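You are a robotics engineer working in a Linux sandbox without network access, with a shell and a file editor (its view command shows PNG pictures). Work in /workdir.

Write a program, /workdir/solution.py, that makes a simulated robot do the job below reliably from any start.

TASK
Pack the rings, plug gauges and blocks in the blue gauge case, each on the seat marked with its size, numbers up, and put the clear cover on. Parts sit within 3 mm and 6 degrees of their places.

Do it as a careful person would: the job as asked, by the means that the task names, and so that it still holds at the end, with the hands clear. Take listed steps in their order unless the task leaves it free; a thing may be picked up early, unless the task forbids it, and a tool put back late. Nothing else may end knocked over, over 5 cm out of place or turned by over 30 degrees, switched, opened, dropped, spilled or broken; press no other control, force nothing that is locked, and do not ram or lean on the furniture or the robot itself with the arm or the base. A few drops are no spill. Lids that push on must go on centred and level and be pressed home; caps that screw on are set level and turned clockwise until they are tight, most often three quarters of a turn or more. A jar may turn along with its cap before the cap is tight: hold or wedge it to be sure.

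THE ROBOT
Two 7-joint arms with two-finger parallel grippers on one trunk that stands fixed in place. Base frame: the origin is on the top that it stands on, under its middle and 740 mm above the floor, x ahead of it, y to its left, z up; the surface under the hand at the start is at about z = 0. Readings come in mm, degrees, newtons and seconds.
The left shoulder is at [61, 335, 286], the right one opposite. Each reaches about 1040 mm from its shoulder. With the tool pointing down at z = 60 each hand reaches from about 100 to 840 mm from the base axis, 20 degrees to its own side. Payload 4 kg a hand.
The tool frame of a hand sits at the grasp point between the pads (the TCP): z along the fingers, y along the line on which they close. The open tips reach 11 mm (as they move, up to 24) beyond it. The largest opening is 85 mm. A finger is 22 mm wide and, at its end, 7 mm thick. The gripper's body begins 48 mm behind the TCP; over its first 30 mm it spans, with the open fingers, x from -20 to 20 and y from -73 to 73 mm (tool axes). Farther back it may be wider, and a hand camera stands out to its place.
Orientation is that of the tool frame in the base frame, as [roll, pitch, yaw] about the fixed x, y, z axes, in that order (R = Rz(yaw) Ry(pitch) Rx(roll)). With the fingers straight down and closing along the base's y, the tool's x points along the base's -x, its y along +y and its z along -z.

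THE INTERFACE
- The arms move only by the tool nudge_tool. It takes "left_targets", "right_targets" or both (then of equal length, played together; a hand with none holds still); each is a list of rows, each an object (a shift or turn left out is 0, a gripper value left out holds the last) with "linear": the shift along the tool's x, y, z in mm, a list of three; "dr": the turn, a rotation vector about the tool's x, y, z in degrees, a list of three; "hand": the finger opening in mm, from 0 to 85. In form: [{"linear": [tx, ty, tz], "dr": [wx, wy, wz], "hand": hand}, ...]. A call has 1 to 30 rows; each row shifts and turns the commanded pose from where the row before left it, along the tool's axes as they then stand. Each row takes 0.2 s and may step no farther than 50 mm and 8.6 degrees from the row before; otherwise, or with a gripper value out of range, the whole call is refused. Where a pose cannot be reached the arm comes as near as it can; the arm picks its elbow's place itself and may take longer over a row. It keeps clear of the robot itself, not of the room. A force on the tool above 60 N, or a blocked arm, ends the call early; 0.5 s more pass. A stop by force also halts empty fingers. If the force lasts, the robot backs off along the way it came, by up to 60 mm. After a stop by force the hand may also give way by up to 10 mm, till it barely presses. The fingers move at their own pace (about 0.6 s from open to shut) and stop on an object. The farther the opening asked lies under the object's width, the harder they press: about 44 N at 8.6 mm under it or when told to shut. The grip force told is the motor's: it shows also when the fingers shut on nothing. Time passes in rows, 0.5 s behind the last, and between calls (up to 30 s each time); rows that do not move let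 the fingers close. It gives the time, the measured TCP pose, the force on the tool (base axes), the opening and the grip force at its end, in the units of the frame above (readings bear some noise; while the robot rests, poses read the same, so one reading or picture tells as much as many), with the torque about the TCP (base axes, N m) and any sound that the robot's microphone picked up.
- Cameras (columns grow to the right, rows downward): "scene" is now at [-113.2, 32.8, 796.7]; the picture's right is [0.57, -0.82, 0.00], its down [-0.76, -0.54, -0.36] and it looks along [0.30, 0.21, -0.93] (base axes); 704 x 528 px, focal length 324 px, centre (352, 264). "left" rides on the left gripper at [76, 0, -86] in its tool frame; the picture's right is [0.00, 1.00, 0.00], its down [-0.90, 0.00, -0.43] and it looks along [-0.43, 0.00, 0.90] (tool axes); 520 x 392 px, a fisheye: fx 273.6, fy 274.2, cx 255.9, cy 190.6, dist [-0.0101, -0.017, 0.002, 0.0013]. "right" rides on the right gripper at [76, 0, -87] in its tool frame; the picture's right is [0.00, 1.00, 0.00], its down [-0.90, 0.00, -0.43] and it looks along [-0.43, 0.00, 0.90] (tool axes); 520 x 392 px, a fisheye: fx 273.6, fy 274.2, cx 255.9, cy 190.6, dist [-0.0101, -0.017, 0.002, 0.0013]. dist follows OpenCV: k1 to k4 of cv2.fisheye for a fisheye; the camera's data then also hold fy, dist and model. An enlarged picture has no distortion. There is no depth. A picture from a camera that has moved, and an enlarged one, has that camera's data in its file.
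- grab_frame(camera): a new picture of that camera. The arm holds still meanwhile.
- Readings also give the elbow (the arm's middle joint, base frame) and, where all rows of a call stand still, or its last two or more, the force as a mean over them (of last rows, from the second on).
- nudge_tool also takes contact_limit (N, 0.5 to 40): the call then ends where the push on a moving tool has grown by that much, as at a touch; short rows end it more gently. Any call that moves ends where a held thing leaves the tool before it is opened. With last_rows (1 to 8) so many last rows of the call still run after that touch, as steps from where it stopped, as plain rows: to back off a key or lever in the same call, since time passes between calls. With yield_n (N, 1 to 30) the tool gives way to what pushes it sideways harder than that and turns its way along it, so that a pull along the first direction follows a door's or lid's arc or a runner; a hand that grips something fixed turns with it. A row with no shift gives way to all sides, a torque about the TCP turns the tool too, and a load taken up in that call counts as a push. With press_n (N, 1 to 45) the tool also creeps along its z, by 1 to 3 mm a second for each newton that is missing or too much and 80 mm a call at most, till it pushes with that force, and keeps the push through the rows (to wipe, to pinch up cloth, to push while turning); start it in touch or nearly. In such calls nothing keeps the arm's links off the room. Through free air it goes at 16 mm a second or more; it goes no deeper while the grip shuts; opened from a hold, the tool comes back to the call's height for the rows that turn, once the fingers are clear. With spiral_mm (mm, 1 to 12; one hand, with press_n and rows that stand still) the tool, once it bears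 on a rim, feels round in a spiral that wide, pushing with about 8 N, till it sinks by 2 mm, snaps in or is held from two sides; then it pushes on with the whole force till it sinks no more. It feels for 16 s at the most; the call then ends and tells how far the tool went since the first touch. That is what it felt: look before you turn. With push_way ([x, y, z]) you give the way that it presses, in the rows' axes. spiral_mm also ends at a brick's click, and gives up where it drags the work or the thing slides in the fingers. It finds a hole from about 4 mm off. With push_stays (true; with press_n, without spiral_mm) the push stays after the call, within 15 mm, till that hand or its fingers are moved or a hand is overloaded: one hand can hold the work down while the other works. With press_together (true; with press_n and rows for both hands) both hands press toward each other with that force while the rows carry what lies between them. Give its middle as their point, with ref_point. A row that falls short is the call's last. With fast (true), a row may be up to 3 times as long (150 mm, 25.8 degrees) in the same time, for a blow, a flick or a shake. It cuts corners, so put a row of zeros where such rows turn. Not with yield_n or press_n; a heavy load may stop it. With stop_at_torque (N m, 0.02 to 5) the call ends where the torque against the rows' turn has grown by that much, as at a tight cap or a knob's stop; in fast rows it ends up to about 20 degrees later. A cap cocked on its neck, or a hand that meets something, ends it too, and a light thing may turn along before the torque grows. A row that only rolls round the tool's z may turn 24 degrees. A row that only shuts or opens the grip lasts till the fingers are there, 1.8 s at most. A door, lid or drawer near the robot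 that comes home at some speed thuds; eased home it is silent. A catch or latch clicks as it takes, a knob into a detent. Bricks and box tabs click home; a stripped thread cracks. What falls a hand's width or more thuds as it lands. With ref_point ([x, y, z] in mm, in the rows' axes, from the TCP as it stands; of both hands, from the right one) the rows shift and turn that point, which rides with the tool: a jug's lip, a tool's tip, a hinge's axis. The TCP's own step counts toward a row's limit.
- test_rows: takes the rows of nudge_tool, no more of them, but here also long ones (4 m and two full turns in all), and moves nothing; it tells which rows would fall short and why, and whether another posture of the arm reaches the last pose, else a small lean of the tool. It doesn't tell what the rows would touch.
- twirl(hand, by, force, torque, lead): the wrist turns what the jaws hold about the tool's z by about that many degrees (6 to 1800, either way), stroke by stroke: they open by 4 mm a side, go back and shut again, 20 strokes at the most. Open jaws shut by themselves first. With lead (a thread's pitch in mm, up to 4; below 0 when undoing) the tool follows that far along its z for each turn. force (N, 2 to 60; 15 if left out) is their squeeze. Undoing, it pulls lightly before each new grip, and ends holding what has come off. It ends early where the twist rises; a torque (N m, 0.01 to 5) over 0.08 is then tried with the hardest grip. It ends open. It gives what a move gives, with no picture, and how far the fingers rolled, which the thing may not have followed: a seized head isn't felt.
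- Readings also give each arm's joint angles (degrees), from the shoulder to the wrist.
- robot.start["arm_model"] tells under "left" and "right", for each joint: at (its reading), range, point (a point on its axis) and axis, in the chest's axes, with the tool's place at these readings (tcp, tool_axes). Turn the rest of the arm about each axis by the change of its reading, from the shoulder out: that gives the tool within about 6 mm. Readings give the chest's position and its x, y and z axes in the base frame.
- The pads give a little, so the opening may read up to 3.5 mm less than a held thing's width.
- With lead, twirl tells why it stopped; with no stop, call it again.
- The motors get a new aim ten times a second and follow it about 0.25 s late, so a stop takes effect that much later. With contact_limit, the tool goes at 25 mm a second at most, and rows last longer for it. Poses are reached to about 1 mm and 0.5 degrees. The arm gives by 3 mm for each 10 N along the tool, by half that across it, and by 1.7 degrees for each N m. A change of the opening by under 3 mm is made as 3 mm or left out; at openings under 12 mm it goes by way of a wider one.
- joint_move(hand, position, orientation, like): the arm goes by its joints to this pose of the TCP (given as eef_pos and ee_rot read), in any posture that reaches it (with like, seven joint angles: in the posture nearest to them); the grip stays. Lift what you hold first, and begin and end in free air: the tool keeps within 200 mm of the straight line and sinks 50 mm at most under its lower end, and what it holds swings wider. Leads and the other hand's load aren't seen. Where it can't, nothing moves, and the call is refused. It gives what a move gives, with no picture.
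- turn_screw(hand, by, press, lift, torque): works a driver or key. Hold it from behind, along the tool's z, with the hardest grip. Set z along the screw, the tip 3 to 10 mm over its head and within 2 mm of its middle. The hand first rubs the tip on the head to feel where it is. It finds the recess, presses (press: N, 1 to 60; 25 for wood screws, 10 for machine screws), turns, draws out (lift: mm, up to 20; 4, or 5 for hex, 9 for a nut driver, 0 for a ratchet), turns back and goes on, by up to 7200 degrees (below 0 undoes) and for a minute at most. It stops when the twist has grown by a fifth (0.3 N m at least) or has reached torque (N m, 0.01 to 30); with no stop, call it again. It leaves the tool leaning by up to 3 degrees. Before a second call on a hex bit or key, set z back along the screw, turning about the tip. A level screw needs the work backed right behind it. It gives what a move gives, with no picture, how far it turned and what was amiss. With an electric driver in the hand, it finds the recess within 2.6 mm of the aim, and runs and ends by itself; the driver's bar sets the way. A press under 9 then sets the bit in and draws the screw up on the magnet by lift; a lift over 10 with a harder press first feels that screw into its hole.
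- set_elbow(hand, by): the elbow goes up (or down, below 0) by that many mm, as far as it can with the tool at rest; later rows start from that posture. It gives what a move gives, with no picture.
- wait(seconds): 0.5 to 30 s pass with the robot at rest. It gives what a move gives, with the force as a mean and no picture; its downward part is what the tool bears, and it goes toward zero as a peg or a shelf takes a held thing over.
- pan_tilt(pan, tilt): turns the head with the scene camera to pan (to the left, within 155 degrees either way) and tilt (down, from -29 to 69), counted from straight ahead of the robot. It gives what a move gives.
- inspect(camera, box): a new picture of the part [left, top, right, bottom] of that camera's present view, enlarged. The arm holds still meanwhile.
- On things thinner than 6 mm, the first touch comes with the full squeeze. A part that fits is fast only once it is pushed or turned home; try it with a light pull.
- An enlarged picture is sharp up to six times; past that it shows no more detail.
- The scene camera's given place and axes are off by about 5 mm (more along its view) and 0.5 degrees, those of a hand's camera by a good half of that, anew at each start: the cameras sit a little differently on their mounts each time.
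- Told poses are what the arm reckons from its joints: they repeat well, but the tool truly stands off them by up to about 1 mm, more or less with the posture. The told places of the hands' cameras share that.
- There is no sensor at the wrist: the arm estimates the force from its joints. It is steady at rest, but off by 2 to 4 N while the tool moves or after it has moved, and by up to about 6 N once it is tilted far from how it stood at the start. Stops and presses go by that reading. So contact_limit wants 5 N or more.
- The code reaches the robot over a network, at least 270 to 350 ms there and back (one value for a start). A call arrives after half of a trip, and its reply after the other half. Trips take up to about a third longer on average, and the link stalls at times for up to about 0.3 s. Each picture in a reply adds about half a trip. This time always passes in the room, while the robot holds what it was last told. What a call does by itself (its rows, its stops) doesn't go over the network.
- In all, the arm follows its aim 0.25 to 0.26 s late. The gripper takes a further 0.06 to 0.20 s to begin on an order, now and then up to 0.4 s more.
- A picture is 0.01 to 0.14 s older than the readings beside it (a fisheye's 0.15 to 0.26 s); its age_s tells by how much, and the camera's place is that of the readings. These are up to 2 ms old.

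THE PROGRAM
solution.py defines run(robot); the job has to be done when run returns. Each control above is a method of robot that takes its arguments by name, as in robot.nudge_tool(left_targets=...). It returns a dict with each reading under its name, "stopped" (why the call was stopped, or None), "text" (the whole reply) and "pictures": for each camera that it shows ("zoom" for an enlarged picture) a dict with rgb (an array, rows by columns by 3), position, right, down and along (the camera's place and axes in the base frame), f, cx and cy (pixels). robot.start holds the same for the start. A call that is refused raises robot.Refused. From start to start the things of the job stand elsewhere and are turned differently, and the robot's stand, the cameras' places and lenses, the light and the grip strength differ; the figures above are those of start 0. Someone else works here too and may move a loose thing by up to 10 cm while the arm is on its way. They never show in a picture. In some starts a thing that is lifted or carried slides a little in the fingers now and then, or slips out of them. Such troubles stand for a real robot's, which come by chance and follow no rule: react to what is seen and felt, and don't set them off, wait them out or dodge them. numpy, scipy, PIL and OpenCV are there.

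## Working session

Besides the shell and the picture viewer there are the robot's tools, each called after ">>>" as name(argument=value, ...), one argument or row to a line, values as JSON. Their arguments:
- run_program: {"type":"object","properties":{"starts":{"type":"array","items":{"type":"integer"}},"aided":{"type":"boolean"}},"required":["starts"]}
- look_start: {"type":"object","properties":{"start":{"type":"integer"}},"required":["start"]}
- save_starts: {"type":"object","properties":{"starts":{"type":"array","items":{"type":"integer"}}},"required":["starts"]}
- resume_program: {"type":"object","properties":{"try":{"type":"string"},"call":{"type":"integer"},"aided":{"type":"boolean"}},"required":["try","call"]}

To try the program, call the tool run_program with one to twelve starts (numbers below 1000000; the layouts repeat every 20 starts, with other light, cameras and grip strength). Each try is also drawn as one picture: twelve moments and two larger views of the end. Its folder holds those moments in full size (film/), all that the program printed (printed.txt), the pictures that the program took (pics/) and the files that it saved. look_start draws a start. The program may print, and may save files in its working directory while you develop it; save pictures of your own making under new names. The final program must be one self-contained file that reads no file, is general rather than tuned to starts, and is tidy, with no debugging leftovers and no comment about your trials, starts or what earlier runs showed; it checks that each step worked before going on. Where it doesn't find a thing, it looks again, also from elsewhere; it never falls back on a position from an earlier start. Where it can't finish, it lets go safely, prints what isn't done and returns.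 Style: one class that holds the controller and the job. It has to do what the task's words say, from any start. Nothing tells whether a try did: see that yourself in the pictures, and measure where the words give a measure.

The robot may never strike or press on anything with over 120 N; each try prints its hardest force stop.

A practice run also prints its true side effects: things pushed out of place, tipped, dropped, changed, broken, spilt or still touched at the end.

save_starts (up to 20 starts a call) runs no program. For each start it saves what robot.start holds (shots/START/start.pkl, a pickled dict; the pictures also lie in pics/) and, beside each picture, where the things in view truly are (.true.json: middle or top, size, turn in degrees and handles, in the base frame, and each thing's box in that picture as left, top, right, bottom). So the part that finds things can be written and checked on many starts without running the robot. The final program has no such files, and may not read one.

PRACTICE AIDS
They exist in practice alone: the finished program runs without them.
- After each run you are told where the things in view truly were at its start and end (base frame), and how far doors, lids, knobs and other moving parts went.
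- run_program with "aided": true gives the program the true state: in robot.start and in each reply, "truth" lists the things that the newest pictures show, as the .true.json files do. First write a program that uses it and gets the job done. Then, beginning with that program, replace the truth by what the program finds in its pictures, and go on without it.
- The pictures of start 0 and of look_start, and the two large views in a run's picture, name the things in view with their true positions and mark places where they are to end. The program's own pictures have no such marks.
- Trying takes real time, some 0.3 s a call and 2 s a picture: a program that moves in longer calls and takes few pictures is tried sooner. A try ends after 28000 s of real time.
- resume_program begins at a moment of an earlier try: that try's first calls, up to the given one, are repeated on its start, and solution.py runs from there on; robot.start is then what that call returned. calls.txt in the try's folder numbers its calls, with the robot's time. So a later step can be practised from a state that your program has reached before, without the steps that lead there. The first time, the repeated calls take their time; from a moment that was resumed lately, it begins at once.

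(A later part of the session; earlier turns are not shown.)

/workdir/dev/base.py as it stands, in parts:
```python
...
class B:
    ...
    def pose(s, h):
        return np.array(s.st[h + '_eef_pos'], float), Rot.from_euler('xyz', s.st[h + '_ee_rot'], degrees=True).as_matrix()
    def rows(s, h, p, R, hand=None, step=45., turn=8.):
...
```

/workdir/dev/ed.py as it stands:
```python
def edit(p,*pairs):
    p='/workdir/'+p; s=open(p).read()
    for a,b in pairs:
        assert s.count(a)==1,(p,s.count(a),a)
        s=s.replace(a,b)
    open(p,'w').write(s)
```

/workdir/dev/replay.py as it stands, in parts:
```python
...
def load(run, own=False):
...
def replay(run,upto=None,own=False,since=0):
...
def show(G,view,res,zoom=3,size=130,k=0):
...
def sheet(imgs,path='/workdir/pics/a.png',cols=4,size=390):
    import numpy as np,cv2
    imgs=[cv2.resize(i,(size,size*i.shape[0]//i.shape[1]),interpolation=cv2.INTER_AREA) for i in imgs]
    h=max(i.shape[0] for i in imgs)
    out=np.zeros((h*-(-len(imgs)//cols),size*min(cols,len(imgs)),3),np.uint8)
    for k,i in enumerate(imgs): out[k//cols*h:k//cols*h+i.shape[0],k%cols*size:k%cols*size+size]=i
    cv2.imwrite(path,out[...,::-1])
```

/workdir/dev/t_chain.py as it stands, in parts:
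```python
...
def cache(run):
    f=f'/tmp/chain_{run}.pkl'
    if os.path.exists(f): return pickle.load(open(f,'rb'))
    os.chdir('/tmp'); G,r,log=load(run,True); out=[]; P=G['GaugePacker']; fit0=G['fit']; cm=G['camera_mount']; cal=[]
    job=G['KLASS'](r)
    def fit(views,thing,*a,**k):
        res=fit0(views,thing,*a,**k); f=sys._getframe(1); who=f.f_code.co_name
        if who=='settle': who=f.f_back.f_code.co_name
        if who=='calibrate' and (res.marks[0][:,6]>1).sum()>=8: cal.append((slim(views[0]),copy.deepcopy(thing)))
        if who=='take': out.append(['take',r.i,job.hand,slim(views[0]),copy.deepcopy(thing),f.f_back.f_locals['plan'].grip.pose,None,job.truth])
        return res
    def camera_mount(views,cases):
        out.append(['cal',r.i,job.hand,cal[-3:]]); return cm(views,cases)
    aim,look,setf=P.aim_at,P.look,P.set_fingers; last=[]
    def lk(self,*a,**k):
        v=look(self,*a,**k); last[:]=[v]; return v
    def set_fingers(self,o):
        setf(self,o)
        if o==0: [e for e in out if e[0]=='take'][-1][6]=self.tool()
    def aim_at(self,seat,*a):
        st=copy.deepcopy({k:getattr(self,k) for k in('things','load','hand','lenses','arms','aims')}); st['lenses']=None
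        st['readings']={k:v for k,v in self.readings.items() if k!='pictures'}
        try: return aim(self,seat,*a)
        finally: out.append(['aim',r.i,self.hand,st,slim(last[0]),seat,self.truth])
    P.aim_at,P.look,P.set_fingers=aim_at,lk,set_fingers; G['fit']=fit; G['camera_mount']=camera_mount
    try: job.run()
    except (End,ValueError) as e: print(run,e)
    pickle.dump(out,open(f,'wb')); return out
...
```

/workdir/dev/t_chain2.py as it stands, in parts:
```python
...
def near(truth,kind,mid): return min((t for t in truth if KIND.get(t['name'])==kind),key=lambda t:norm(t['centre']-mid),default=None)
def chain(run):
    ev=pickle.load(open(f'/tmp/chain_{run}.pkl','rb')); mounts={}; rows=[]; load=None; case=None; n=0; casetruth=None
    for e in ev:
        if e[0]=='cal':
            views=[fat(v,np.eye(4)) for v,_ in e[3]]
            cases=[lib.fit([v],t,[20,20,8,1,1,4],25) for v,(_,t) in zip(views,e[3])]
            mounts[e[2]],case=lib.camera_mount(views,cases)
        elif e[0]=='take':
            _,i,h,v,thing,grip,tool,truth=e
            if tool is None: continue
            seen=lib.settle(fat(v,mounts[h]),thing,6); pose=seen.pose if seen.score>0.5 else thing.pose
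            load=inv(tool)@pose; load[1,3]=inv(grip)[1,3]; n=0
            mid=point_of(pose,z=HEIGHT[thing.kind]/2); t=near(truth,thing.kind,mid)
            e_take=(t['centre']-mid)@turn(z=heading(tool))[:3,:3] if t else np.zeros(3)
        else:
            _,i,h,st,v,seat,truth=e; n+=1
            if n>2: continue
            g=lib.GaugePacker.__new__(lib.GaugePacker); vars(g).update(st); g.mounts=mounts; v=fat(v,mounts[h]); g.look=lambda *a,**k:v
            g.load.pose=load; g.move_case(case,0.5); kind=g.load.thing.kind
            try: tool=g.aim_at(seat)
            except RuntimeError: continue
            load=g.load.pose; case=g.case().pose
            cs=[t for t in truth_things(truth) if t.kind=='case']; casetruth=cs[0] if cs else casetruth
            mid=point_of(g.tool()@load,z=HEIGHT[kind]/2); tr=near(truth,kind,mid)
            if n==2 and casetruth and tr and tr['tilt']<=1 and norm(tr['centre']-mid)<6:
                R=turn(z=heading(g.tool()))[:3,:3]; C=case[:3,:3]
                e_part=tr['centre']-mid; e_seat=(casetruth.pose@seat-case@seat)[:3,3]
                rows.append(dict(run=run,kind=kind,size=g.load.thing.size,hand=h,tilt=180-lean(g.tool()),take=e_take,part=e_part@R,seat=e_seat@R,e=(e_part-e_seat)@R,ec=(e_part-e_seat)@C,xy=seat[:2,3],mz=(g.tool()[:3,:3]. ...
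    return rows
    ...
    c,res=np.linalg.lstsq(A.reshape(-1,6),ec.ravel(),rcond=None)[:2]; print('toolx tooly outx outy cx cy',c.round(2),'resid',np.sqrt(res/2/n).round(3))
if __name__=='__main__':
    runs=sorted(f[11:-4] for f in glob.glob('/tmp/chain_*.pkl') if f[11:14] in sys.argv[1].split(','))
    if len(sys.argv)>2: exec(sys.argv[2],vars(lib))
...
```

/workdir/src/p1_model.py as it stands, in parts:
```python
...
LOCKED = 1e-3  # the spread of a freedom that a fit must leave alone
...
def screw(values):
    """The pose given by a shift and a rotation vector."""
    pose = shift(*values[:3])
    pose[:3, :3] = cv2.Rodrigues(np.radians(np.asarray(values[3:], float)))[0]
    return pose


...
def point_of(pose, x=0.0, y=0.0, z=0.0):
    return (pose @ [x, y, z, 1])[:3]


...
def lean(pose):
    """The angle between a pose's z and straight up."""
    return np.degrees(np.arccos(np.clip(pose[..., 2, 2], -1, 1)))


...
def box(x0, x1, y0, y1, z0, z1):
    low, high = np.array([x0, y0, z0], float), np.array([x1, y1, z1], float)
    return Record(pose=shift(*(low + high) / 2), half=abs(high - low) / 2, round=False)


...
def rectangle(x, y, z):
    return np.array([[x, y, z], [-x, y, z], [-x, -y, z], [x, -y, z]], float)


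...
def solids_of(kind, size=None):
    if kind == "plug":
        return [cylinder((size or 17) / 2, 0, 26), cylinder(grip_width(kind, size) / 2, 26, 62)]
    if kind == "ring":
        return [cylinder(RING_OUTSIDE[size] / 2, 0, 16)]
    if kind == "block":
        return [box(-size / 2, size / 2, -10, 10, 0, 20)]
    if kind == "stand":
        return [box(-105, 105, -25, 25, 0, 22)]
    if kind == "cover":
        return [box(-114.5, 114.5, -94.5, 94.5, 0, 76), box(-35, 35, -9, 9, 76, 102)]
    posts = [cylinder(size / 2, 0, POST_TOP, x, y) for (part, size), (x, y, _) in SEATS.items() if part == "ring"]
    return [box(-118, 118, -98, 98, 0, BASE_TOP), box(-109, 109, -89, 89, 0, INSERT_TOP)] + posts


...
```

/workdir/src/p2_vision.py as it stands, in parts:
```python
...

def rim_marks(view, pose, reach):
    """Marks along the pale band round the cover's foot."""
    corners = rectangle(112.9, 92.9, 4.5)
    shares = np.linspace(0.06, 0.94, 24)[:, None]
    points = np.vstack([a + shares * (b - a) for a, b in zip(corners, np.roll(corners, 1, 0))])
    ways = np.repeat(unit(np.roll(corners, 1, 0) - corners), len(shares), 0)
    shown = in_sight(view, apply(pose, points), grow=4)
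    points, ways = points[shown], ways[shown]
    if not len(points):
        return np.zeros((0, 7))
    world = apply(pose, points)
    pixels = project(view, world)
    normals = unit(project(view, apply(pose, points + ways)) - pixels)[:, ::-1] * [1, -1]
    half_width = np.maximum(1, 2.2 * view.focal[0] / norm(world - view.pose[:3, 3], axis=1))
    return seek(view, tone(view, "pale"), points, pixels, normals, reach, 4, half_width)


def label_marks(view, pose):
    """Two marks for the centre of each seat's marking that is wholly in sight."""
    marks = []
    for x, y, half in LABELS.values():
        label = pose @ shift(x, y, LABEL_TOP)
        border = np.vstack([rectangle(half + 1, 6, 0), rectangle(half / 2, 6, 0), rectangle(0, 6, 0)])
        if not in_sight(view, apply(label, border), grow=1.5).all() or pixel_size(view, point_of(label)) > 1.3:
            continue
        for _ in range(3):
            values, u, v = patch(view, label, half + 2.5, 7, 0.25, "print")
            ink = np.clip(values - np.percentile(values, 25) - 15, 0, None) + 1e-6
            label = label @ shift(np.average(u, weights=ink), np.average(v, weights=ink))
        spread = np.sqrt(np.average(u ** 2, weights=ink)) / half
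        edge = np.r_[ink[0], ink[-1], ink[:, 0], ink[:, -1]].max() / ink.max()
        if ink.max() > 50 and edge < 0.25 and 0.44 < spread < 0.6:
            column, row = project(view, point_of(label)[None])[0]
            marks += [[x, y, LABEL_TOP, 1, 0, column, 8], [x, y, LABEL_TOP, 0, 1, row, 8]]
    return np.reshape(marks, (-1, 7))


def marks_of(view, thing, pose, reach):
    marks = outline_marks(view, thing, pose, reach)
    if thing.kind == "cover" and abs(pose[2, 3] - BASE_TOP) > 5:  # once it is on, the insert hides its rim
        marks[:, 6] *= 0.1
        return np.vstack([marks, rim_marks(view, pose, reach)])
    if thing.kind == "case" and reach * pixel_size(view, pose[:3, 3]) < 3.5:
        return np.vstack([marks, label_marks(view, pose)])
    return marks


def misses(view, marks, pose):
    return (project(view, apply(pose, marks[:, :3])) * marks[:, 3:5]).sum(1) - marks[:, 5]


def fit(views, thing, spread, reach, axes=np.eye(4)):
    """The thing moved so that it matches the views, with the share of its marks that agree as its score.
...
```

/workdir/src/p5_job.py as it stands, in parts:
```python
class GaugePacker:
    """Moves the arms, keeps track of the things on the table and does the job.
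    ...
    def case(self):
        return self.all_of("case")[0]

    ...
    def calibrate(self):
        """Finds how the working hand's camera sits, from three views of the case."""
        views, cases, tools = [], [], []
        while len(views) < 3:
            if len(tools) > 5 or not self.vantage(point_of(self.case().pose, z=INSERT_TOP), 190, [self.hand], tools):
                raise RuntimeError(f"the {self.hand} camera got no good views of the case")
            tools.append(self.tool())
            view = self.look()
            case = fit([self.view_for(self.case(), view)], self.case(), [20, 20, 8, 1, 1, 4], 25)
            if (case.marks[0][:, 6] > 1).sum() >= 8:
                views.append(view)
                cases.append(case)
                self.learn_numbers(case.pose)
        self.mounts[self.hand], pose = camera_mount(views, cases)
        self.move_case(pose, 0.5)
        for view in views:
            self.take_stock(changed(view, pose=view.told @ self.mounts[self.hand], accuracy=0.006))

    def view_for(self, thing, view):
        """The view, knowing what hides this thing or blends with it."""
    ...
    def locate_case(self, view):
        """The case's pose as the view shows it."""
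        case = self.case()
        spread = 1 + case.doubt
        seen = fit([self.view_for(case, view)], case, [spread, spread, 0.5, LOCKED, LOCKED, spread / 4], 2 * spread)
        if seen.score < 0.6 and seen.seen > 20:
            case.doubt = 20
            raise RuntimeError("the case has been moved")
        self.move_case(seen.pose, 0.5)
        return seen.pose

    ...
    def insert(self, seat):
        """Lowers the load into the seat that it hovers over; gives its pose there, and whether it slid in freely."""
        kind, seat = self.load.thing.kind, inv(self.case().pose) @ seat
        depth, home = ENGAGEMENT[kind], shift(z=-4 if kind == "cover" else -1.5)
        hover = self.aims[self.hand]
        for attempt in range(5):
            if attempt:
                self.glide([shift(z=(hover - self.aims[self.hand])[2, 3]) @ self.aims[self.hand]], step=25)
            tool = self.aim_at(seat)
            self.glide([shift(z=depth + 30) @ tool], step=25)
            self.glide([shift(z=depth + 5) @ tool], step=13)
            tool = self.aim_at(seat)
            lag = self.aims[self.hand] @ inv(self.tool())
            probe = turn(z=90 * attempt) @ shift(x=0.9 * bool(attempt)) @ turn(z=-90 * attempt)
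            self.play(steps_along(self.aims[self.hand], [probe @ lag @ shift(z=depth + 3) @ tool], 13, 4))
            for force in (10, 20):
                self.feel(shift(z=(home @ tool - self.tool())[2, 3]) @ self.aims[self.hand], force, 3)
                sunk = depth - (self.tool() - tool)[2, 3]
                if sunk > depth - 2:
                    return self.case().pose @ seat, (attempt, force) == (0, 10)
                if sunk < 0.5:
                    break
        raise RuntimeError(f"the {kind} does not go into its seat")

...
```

```bash
cd /workdir/dev && export OMP_NUM_THREADS=1 && sed -i "s/    job=G\['KLASS'\](r)/    job=G['KLASS'](r); r.upto=min(r.upto,int(os.environ.get('UPTO',9999)))/" t_chain.py && export UPTO=420 && (timeout 570 python3 t_chain.py 020_start5{2,3,4,5,6,7} > /tmp/c1.txt 2>&1 &) ; timeout 570 python3 t_chain.py 020_start{58,59,60,61,62,63} | grep start; sleep 20; grep start /tmp/c1.txt; python3 t_chain2.py 020;  python3 t_ins.py 020
```

```text
020_start58 end
020_start58 47
020_start59 end
020_start59 43
020_start60 end
020_start60 56
020_start61 end
020_start61 51
020_start62 end
020_start62 54
020_start63 44
020_start52 end
020_start52 44
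020_start53 end
020_start53 48
020_start54 end
020_start54 43
020_start55 end
020_start55 43
020_start56 end
020_start56 52
block  21 take [-0.03  0.06] part [-0.08  0.22  0.19] seat [-0.21  0.13] ERR [0.13 0.09] sd [0.52 0.38] case [ 0.13 -0.19]
plug   44 take [0.24 0.21] part [-0.07  0.22 -0.19] seat [0.09 0.35] ERR [-0.16 -0.13] sd [0.5  0.35] case [-0.17 -0.01]
ring   33 take [0.56 0.24] part [ 0.29  0.09 -0.3 ] seat [0.14 0.14] ERR [ 0.15 -0.05] sd [0.42 0.32] case [ 0.08 -0.08]
cover  20 take [ 0.04 -0.12] part [ 0.33  0.13 -1.85] seat [-0.05  0.12] ERR [0.38 0.02] sd [0.5  0.35] case [-0.43 -0.12]
outward % [-0.05  0.01] rms 0.437 mount [-0.38  0.2  -1.51]
toolx tooly outx outy cx cy [-0.01 -0.05 -0.05  0.06 -0.01 -0.08] resid [0.431]
('block', 40) 12 case frame [ 0.33 -0.17] [0.47 0.55] tool frame [0.17 0.  ] [0.55 0.58] foot [-1.   0.2  0.5  1.1] F [-0.2  2.3  5.8]
('block', 55) 12 case frame [0.08 0.  ] [0.64 0.41] tool frame [-0.   -0.08] [0.71 0.28] foot [-0.7  0.   0.8  0.8] F [-0.9  3.4  8.3]
('plug', 12) 12 case frame [-0.08 -0.17] [0.76 0.37] tool frame [-0.05 -0.08] [0.72 0.48] foot [-0.5  0.5  0.7  0.7] F [3.   4.95 8.2 ]
('plug', 14) 12 case frame [-0.25  0.08] [0.43 0.49] tool frame [-0.07  0.14] [0.51 0.46] foot [0.  0.4 1.3 1.7] F [0.6  3.75 8.2 ]
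('plug', 17) 12 case frame [-0.25 -0.17] [0.43 0.8 ] tool frame [0.16 0.45] [0.6  0.58] foot [-0.7  0.4  0.8  1. ] F [-0.3   4.55  6.6 ]
('plug', 20) 12 case frame [-0.25 -0.25] [0.43 0.72] tool frame [-0.1   0.13] [0.78 0.44] foot [-0.4  0.3  0.8  1.8] F [-1.   3.   8.2]
('ring', 20) 12 case frame [ 0.1 -0. ] [0.41 0.58] tool frame [-0.    0.03] [0.57 0.43] foot [0.  0.5 0.8 0.9] F [1.   3.45 6.7 ]
('ring', 25) 12 case frame [-0.2   0.17] [0.5  0.55] tool frame [-0.09  0.18] [0.6  0.48] foot [-0.7  0.7  1.1  1.3] F [1.3  3.25 7.  ]
('ring', 30) 12 case frame [ 0.23 -0.42] [0.37 0.49] tool frame [0.44 0.16] [0.49 0.39] foot [-0.1  0.6  0.8  0.8] F [-3.5  1.   5.3]
```

```bash
cd /workdir/dev && export OMP_NUM_THREADS=1 && cat > t_cov2.py <<'EOF'
import sys; sys.path.insert(0,'/workdir/dev')
import t_chain2 as T, lib, replay, numpy as np, copy
from lib import *
obs=[]; s0=lib.settle; f0=lib.GaugePacker.check_load; imgs=[]; l0=lib.GaugePacker.locate_case
def light(v): return Record(**{k:x for k,x in vars(v).items() if k not in('rgb','tones')})
def st(view,thing,reach):
    r=s0(view,thing,reach)
    if thing.kind=='cover' and r.score>0.6 and thing.pose[2,3]==0 and lean(thing.pose)<0.1: obs.append(('take',light(view),r,0.0))
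    return r
def cl(self,view):
    r=f0(self,view)
    if r.kind=='cover' and r.score>0.6:
        t=T.near(TRUTH[0],'cover',point_of(r.pose,z=51)); obs.append(('held',light(view),r,t['centre'][2]-51))
    return r
def lc(self,view):
    c=self.case(); r=lib.fit([self.view_for(c,view)],c,[1.5,1.5,.5,LOCKED,LOCKED,.4],3)
    if self.load.thing.kind=='cover' and r.score<0.75 and len(imgs)<4: imgs.append(replay.show(vars(lib),view,r))
    return l0(self,view)
lib.settle=st; lib.GaugePacker.check_load=cl; lib.GaugePacker.locate_case=lc; TRUTH=[None]; n0=T.truth_things
src=open('t_chain2.py').read().replace("            if n>2: continue\n","            if n>2: continue\n            TRUTH[0]=truth\n").replace("__main__","x"); T.TRUTH=TRUTH; exec(src,vars(T))
for f in sorted(glob.glob('/tmp/chain_*.pkl'))[::-1]: T.chain(f[11:-4])
pickle.dump([(k,vars(v),r.pose,r.marks[0],z) for k,v,r,z in obs],open('/tmp/cov.pkl','wb')); replay.sheet(imgs,cols=2,size=780); print(len(obs))
EOF
python3 t_cov2.py; cat > t_cov3.py <<'EOF'
import sys; sys.path.insert(0,'/workdir/dev')
from lib import *
obs=[(k,Record(**v),p,m[m[:,6]>0],z) for k,v,p,m,z in pickle.load(open('/tmp/cov.pkl','rb'))]
names='rimx rimy rimz hx hy hz'.split()
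def solve(obs,free):
    H=np.zeros((6,6)); g=np.zeros(6); tot=0
    for k,v,p,m,z in obs:
        rim=m[:,2]<10; sx=np.sign(m[:,0]); sy=np.sign(m[:,1]); 
        def err(a):
            q=m.copy(); q[rim,0]+=a[0]*sx[rim]*(abs(m[rim,0])>112); q[rim,1]+=a[1]*sy[rim]*(abs(m[rim,1])>92); q[rim,2]+=a[2]
            q[~rim,0]+=a[3]*sx[~rim]; q[~rim,1]+=a[4]*sy[~rim]; q[~rim,2]+=a[5]*(m[~rim,2]>90)
            P=p.copy(); P[2,3]=z; P=P@screw(a[6:]); return misses(v,q,P)
        a=np.zeros(12); e=err(a); J=np.stack([(err(a+.01*d)-e)/.01 for d in np.eye(12)],1)
        prior=np.diag(1/np.r_[[1e3]*6,5,5,.3,[.5 if k=='held' else .01]*2,5]**2)
        w=np.ones(len(e))
        for _ in range(5):
            d=np.linalg.solve(J.T*w@J+prior+np.diag([.1]*6+[0]*6),J.T*w@e); r=e-J@d; w=.1/(1+(r/.8)**2)
        A=J.T*w@J+prior; b=J.T*w@e; S=np.linalg.solve(A[6:,6:],np.c_[A[6:,:6],b[6:]]); H+=A[:6,:6]-A[:6,6:]@S[:,:6]; g+=b[:6]-A[:6,6:]@S[:,6]
    f=np.array(free); x=np.zeros(6); x[f]=-np.linalg.solve(H[np.ix_(f,f)],g[f]); return dict(zip(names,x.round(2).tolist())),np.sqrt(np.diag(np.linalg.inv(H[np.ix_(f,f)]))).round(2)
for k in ('take','held','takeheld'):
    o=[x for x in obs if x[0] in k]; print(k,len(o),*solve(o,range(6))); print('   ',*solve(o,[0,1,3,4,5]));  print('   ',*solve(o,[2,3,4,5]))
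EOF
python3 t_cov3.py
```

```text
125
take 43 {'rimx': 1.01, 'rimy': 0.72, 'rimz': 0.24, 'hx': -0.14, 'hy': -0.26, 'hz': -0.01} [0.53 0.46 1.11 0.33 0.05 0.79]
    {'rimx': 1.12, 'rimy': 0.82, 'rimz': 0.0, 'hx': -0.08, 'hy': -0.25, 'hz': -0.17} [0.14 0.08 0.16 0.04 0.37]
    {'rimx': 0.0, 'rimy': 0.0, 'rimz': 2.11, 'hx': -0.72, 'hy': -0.33, 'hz': 1.41} [0.17 0.13 0.04 0.3 ]
held 82 {'rimx': 1.15, 'rimy': 1.18, 'rimz': -0.19, 'hx': -0.03, 'hy': -0.17, 'hz': -0.26} [0.59 1.17 2.32 0.34 0.04 0.56]
    {'rimx': 1.12, 'rimy': 1.08, 'rimz': 0.0, 'hx': -0.03, 'hy': -0.17, 'hz': -0.26} [0.36 0.06 0.34 0.04 0.56]
    {'rimx': 0.0, 'rimy': 0.0, 'rimz': 2.15, 'hx': -0.63, 'hy': -0.2, 'hz': 0.7} [0.12 0.13 0.03 0.24]
takeheld 125 {'rimx': 0.83, 'rimy': 0.65, 'rimz': 0.73, 'hx': -0.17, 'hy': -0.22, 'hz': -0.01} [0.27 0.28 0.58 0.18 0.03 0.34]
    {'rimx': 1.13, 'rimy': 0.99, 'rimz': 0.0, 'hx': -0.02, 'hy': -0.2, 'hz': -0.29} [0.13 0.05 0.13 0.03 0.26]
    {'rimx': 0.0, 'rimy': 0.0, 'rimz': 2.13, 'hx': -0.64, 'hy': -0.26, 'hz': 0.91} [0.1  0.09 0.02 0.18]
```

View /workdir/pics/a.png

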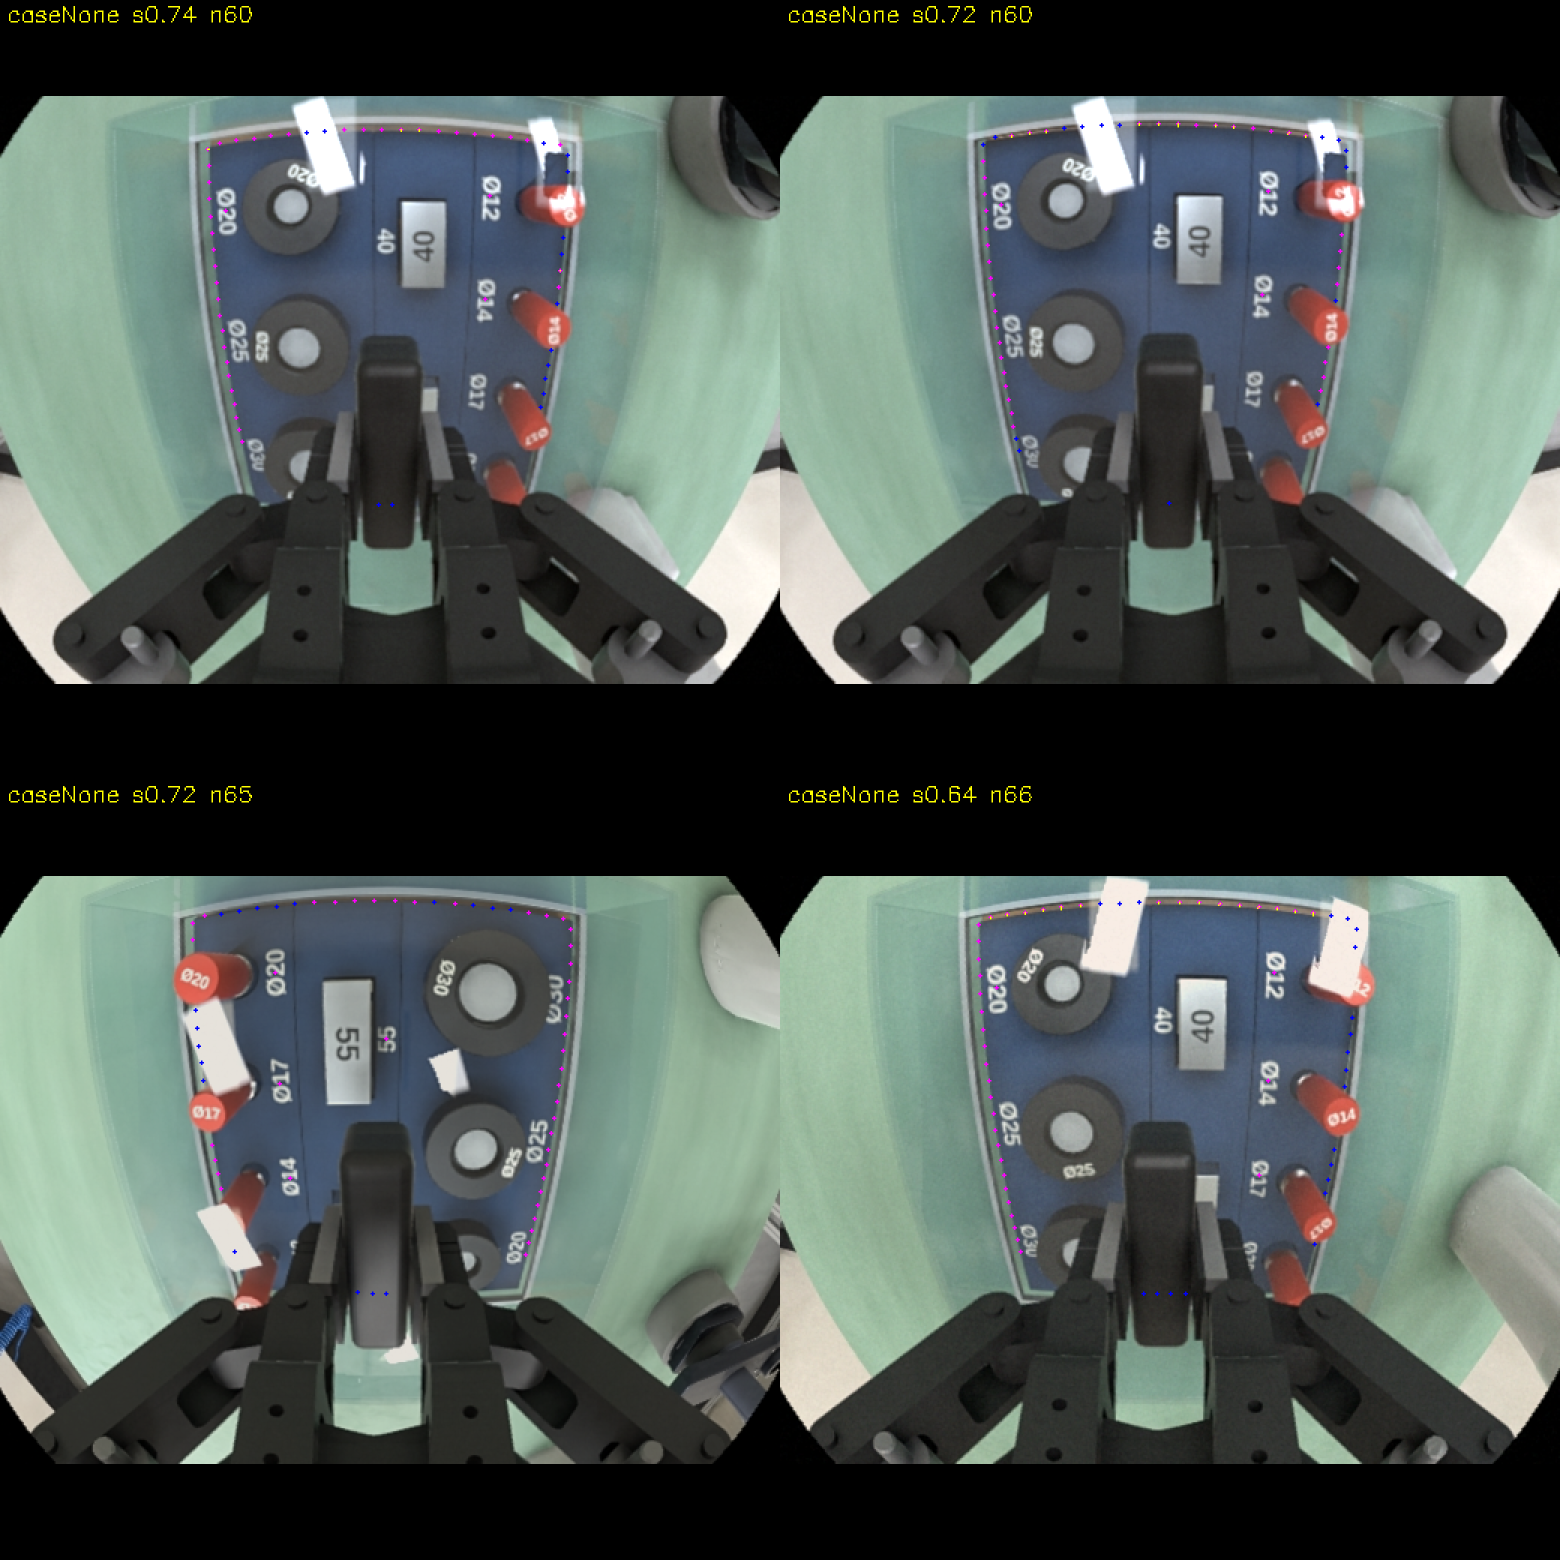

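```bash
cd /workdir && export OMP_NUM_THREADS=1 && python3 - <<'EOF'
import sys; sys.path.insert(0,'/workdir/dev'); from ed import edit
edit('src/p2_vision.py',("rectangle(112.9, 92.9, 4.5)","rectangle(114, 93.9, 4.5)"),
("""def marks_of(view""","""def labels_seen(case):
    \"\"\"How many of the seats' markings the fit of the case has found.\"\"\"
    return (case.marks[0][:, 6] > 1).sum() // 2


def marks_of(view"""))
edit('src/p1_model.py',("box(-114.5, 114.5, -94.5, 94.5, 0, 76)","box(-115, 115, -95, 95, 0, 76)"))
edit('src/p5_job.py',("if (case.marks[0][:, 6] > 1).sum() >= 8:","if labels_seen(case) >= 4:"),
("if seen.score < 0.6 and seen.seen > 20:","if seen.score < (0.3 if labels_seen(seen) > 1 else 0.6) and seen.seen > 20:"),
("if sunk > depth - 2:","if sunk > 0.75 * depth:"))
EOF
cd dev; python3 t_chain2.py 018,019,020;  python3 - <<'EOF'
import pickle,numpy as np
R=[r for r in pickle.load(open('/tmp/rows.pkl','rb')) if r['kind']=='cover']; e=np.array([r['e'] for r in R]); print(np.sort(e[:,0]).round(1)); print(np.sort(e[:,1]).round(1)); print(np.sort([r['part'][2] for r in R]).round(1))
EOF
grep -h "inserted" ../runs/0{18,19,20}_*/dev.txt | wc -l; grep -h -B7 PUSHED ../runs/020*/dev.txt | grep -E "lined|inserted" | cut -c1-120 | head -20
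```

```text
block  62 take [ 0.07 -0.05] part [-0.01  0.1   0.13] seat [-0.11  0.11] ERR [ 0.1  -0.01] sd [0.48 0.34] case [ 0.15 -0.11]
plug   127 take [0.11 0.11] part [-0.2   0.23 -0.16] seat [0.03 0.27] ERR [-0.23 -0.04] sd [0.51 0.39] case [-0.09 -0.02]
ring   96 take [0.41 0.07] part [ 0.27  0.09 -0.22] seat [0.09 0.09] ERR [ 0.18 -0.  ] sd [0.46 0.34] case [ 0.04 -0.1 ]
cover  41 take [0.94 0.  ] part [ 1.02  0.03 -0.04] seat [-0.06  0.01] ERR [1.08 0.02] sd [0.6  0.35] case [-0.78  0.  ]
outward % [-0.02  0.02] rms 0.449 mount [-0.17 -0.31 -0.38]
toolx tooly outx outy cx cy [-0.03 -0.02 -0.02  0.07  0.01 -0.08] resid [0.445]
[-0.2  0.3  0.4  0.4  0.5  0.6  0.6  0.7  0.7  0.7  0.8  0.8  0.8  0.8
  0.8  0.8  0.9  0.9  0.9  0.9  0.9  0.9  1.   1.   1.   1.   1.2  1.2
  1.3  1.3  1.3  1.3  1.3  1.4  1.5  1.5  1.8  2.   2.1  2.8  3. ]
[-0.7 -0.5 -0.5 -0.4 -0.4 -0.4 -0.4 -0.3 -0.3 -0.3 -0.3 -0.3 -0.2 -0.1
 -0.1 -0.1 -0.1 -0.1  0.   0.   0.   0.   0.1  0.1  0.2  0.2  0.2  0.3
  0.3  0.3  0.3  0.3  0.3  0.3  0.4  0.4  0.5  0.5  0.6  0.7  0.7]
[-0.9 -0.9 -0.8 -0.5 -0.5 -0.5 -0.5 -0.4 -0.3 -0.3 -0.3 -0.2 -0.2 -0.2
 -0.2 -0.1 -0.1 -0.1 -0.1 -0.   0.   0.   0.   0.1  0.1  0.1  0.1  0.1
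  0.1  0.2  0.2  0.2  0.4  0.4  0.4  0.4  0.5  0.5  0.5  0.6  0.6]
312
[540 784s]   inserted; foot-seat [-0.3 -1.9  1.7] seat shift [ 0.2  1.  -0. ] F [0.4, 1.6, -2.4]
[71 96s]   inserted; foot-seat [ 0.3 -0.1 -0.4] seat shift [ 0.4 -0.3  0. ] F [-2.8, 2.6, 1.6]
[439 634s]   inserted; foot-seat [-0.  -0.6  1.6] seat shift [-0.2 -0.   0. ] F [-3.0, 1.4, 14.4]
[45 68s]   inserted; foot-seat [ 0.5 -0.1 -0.1] seat shift [ 0.3  0.4 -0. ] F [0.0, 1.3, 0.7]
[619 877s]   inserted; foot-seat [-0.2 -0.7  1.4] seat shift [0.  0.2 0. ] F [-0.1, -1.3, -3.0]
```

```bash
cd /workdir/dev && export OMP_NUM_THREADS=1 && cat > /tmp/v3.py <<'EOF'
import inspect
_s=open('/workdir/src/p2_vision.py').read(); _s=_s[_s.index('def rim_marks'):_s.index('def label_marks')].replace('114, 93.9, 4.5','*RIM'); exec(_s)
EOF
cat > /tmp/v4.py <<'EOF'
import sys; sys.path.insert(0,'/workdir/dev')
import t_chain2 as T, lib, pickle, glob, numpy as np, os
exec(open('/tmp/v3.py').read(),vars(lib))
runs=sorted(f[11:-4] for f in glob.glob('/tmp/chain_*.pkl'))
for r in runs:
    f=f'/tmp/chain_c{r}.pkl'
    if not r.startswith('c') and not os.path.exists(f):
        ev=pickle.load(open(f'/tmp/chain_{r}.pkl','rb')); pickle.dump([e for e in ev if e[0]=='cal' or (e[4].kind if e[0]=='take' else e[3]['load'].thing.kind)=='cover'],open(f,'wb'))
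runs=sorted(f[11:-4] for f in glob.glob('/tmp/chain_c*.pkl'))
for rim in eval(sys.argv[1]):
    lib.RIM=rim; rs=sum((T.chain(r) for r in runs),[]); A=lambda n:np.array([r[n] for r in rs])
    print(rim,len(rs),'take',A('take')[:,:2].mean(0).round(2),'part',A('part').mean(0).round(2),'ERR',A('e')[:,:2].mean(0).round(2),'sd',A('e')[:,:2].std(0).round(2),np.sort(A('e')[:,0])[[0,1,-3,-2,-1]].round(1),flush=True)
EOF
python3 /tmp/v4.py "[(113,93.9,4.5),(113,93.5,5.3),(113.3,93.9,4.5)]"
```

```text
(113, 93.9, 4.5) 41 take [0.07 0.  ] part [ 0.17  0.01 -0.06] ERR [0.23 0.  ] sd [0.88 0.37] [-1.1 -0.7  1.2  3.2  3.9]
(113, 93.5, 5.3) 41 take [0.2 0. ] part [ 0.3   0.01 -0.05] ERR [ 0.36 -0.  ] sd [0.73 0.37] [-0.8 -0.5  1.3  2.9  3. ]
(113.3, 93.9, 4.5) 41 take [0.36 0.  ] part [ 0.45  0.01 -0.06] ERR [0.51 0.01] sd [0.77 0.37] [-0.8 -0.3  1.4  3.1  3.6]
```

```bash
cd /workdir/dev && export OMP_NUM_THREADS=1 && cat > /tmp/v5.py <<'EOF'
import sys; sys.path.insert(0,'/workdir/dev')
import t_chain2 as T, lib, pickle, glob, numpy as np, os, replay
exec(open('/tmp/v3.py').read(),vars(lib)); lib.RIM=(113,93.9,4.5)
f0=lib.GaugePacker.check_load; seen=[]; imgs=[]
def cl(self,view):
    before=self.load.pose.copy(); r=f0(self,view); seen.append((view,r,(self.load.pose-before)[:3,3])); return r
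lib.GaugePacker.check_load=cl
for run in sorted(f[11:-4] for f in glob.glob('/tmp/chain_c*.pkl')):
    seen.clear(); rs=T.chain(run)
    for k,r in enumerate(rs):
        if abs(r['e'][0])>1.15:
            print(run,k,round(r['tilt']),'take',r['take'].round(1),'part',r['part'].round(1),'seat',r['seat'].round(1),[(round(s[1].score,2),s[2].round(1),round(lib.lean(s[1].pose),1)) for s in seen[2*k:2*k+2]])
            if abs(r['e'][0])>2: imgs+=[replay.show(vars(lib),*s[:2]) for s in seen[2*k:2*k+2]]
replay.sheet(imgs,cols=2,size=780)
EOF
python3 /tmp/v5.py
```

```text
c018_start47 0 1 take [ 0.7 -1.1  0. ] part [-0.3 -0.3 -0. ] seat [-1.5 -0.3  0. ] [(np.float64(0.91), array([ 1.2, -0.1, -0.5]), np.float64(0.8)), (np.float64(0.94), array([0.2, 0.2, 0.1]), np.float64(0.2))]
c018_start48 0 15 take [3.5 1.7 0. ] part [3.9 0.9 0. ] seat [-0.  1.  0.] [(np.float64(0.77), array([-0.2, -0.1, -0.6]), np.float64(0.1)), (np.float64(0.77), array([-0.3, -0.3,  0. ]), np.float64(0.2))]
c020_start52 0 15 take [1.1 0.  0. ] part [ 2.2  0.5 -0.5] seat [1.  0.2 0. ] [(np.float64(0.81), array([1. , 0. , 3.1]), np.float64(0.1)), (np.float64(0.88), array([-0.2,  0.7,  0.3]), np.float64(0.3))]
c020_start54 0 15 take [ 1.2  0.7 -0. ] part [1.2 1.5 0.2] seat [-2.   0.9  0. ] [(np.float64(0.87), array([0.1, 0.1, 0. ]), np.float64(0.4)), (np.float64(0.8), array([-0.4, -0.2, -0.2]), np.float64(0.5))]
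```

View /workdir/pics/a.png

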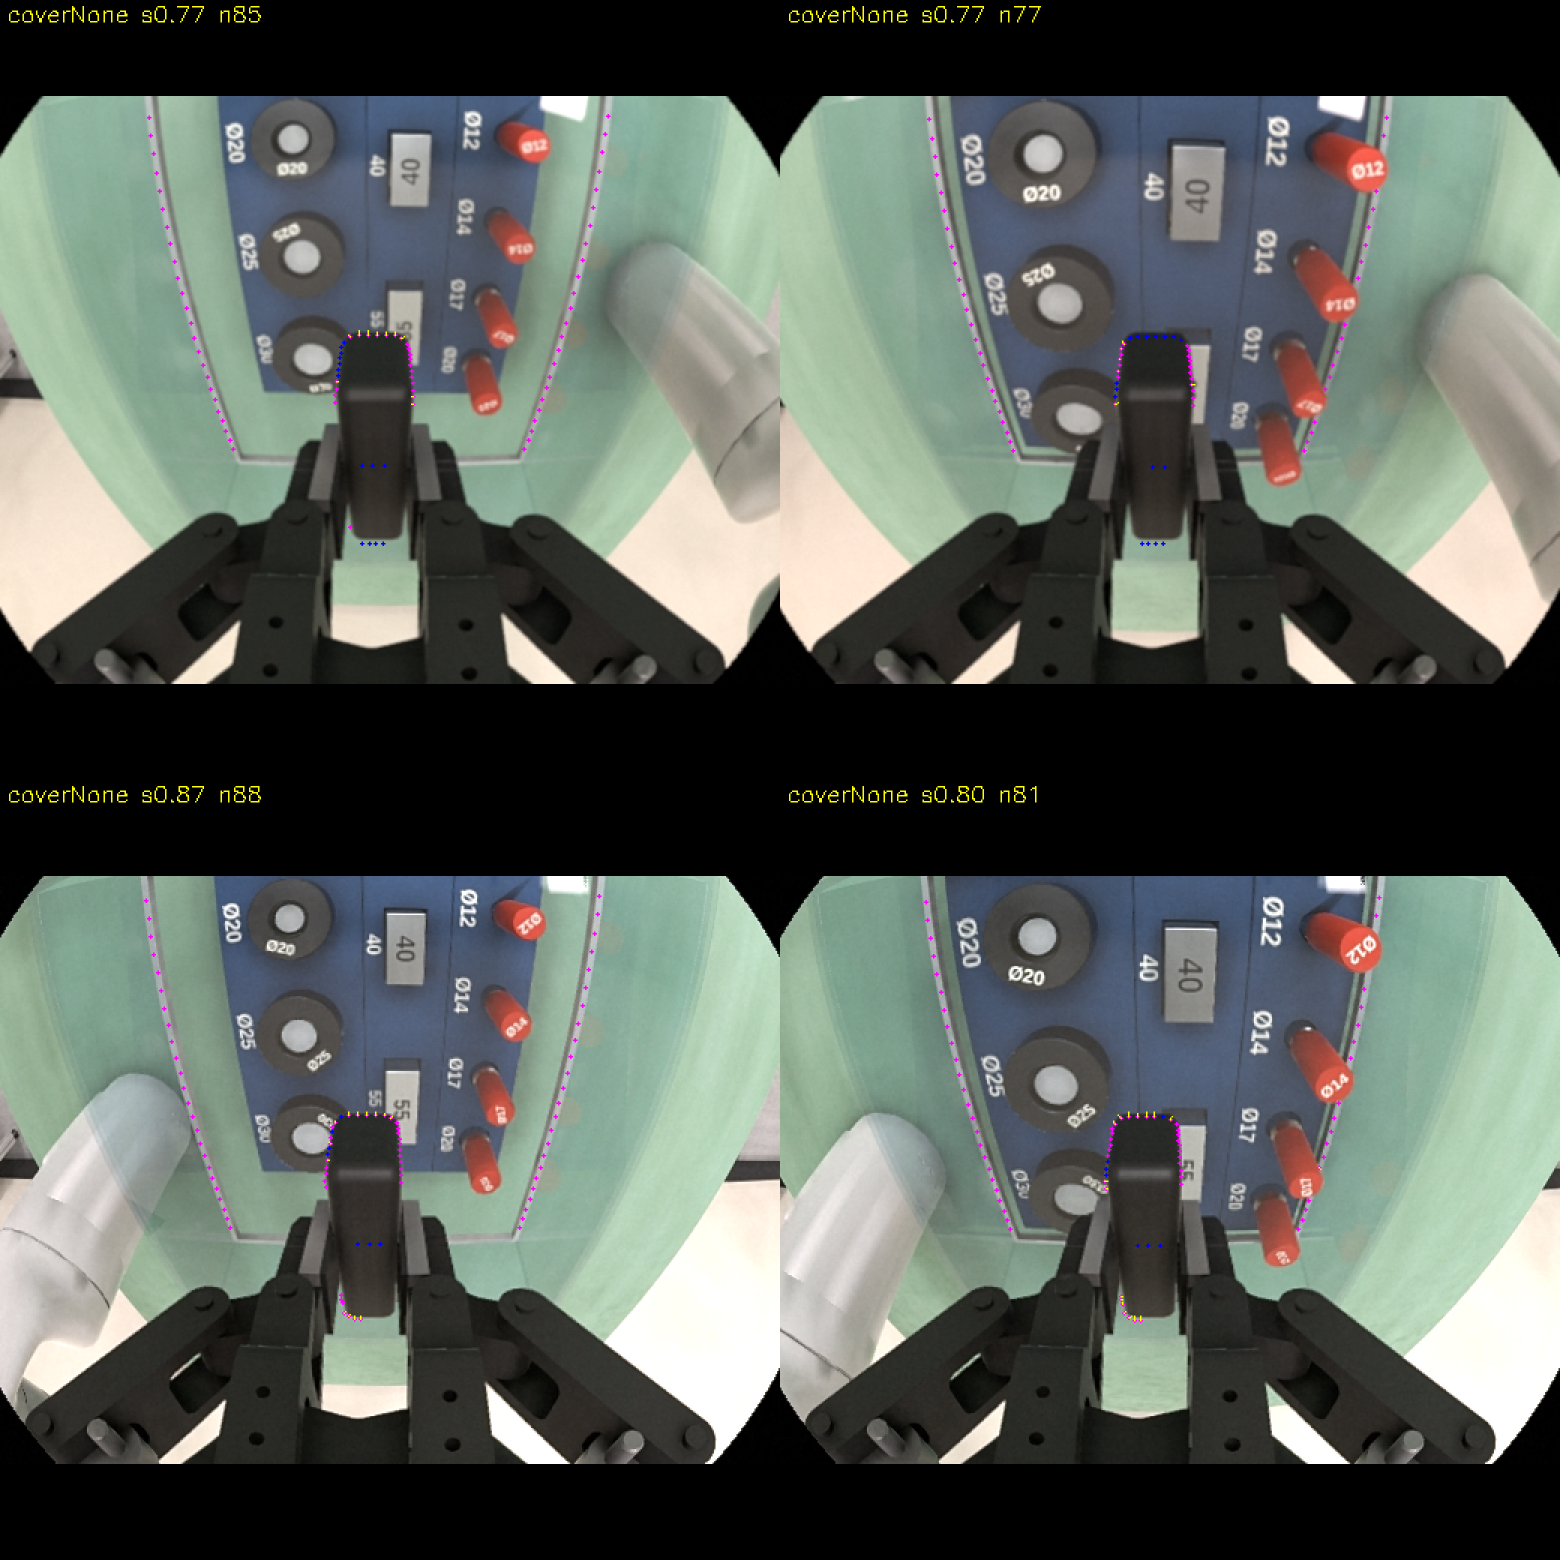

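```bash
cd /workdir/dev && export OMP_NUM_THREADS=1 && (python3 /tmp/v4.py "[(112.5,92.5,7.5),(112.3,92.2,8.2)]" > /tmp/o1.txt &) ; python3 /tmp/v4.py "[(112.7,92.9,6.6),(112,91.7,9)]"; sleep 5; cat /tmp/o1.txt
```

```text
(112.7, 92.9, 6.6) 41 take [0.07 0.01] part [0.19 0.01 0.05] ERR [0.24 0.  ] sd [0.65 0.37] [-0.7 -0.6  1.3  2.3  2.6]
(112, 91.7, 9) 41 take [-0.4   0.01] part [-0.21 -0.    0.07] ERR [-0.16 -0.01] sd [0.45 0.36] [-1.3 -0.8  0.6  0.9  1.1]
(112.5, 92.5, 7.5) 41 take [-0.07  0.01] part [0.08 0.01 0.15] ERR [0.14 0.  ] sd [0.56 0.37] [-0.7 -0.6  1.2  1.6  2.1]
(112.3, 92.2, 8.2) 41 take [-0.2   0.01] part [-0.04  0.01  0.24] ERR [0.02 0.  ] sd [0.52 0.37] [-1.  -0.7  1.2  1.2  1.6]
```

```bash
cd /workdir/dev && export OMP_NUM_THREADS=1 && (python3 /tmp/v4.py "[(112.2,91.7,9),(112.1,91.2,10)]" > /tmp/o1.txt &) ; python3 /tmp/v4.py "[(112.15,91.45,9.5),(111.9,90.7,11)]"; sleep 5; cat /tmp/o1.txt
```

```text
(112.15, 91.45, 9.5) 41 take [-0.22  0.01] part [-0.02  0.    0.07] ERR [ 0.03 -0.  ] sd [0.44 0.36] [-1.2 -0.6  0.6  1.1  1.3]
(111.9, 90.7, 11) 41 take [-0.18  0.01] part [0.01 0.01 0.09] ERR [0.06 0.  ] sd [0.54 0.37] [-1.7 -1.4  0.7  1.2  1.4]
(112.2, 91.7, 9) 41 take [-0.23  0.01] part [-0.04  0.01  0.06] ERR [0.02 0.  ] sd [0.43 0.37] [-1.1 -0.6  0.6  1.1  1.3]
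(112.1, 91.2, 10) 41 take [-0.19  0.01] part [-0.    0.01  0.08] ERR [ 0.05 -0.  ] sd [0.48 0.37] [-1.2 -1.   0.6  1.2  1.3]
```

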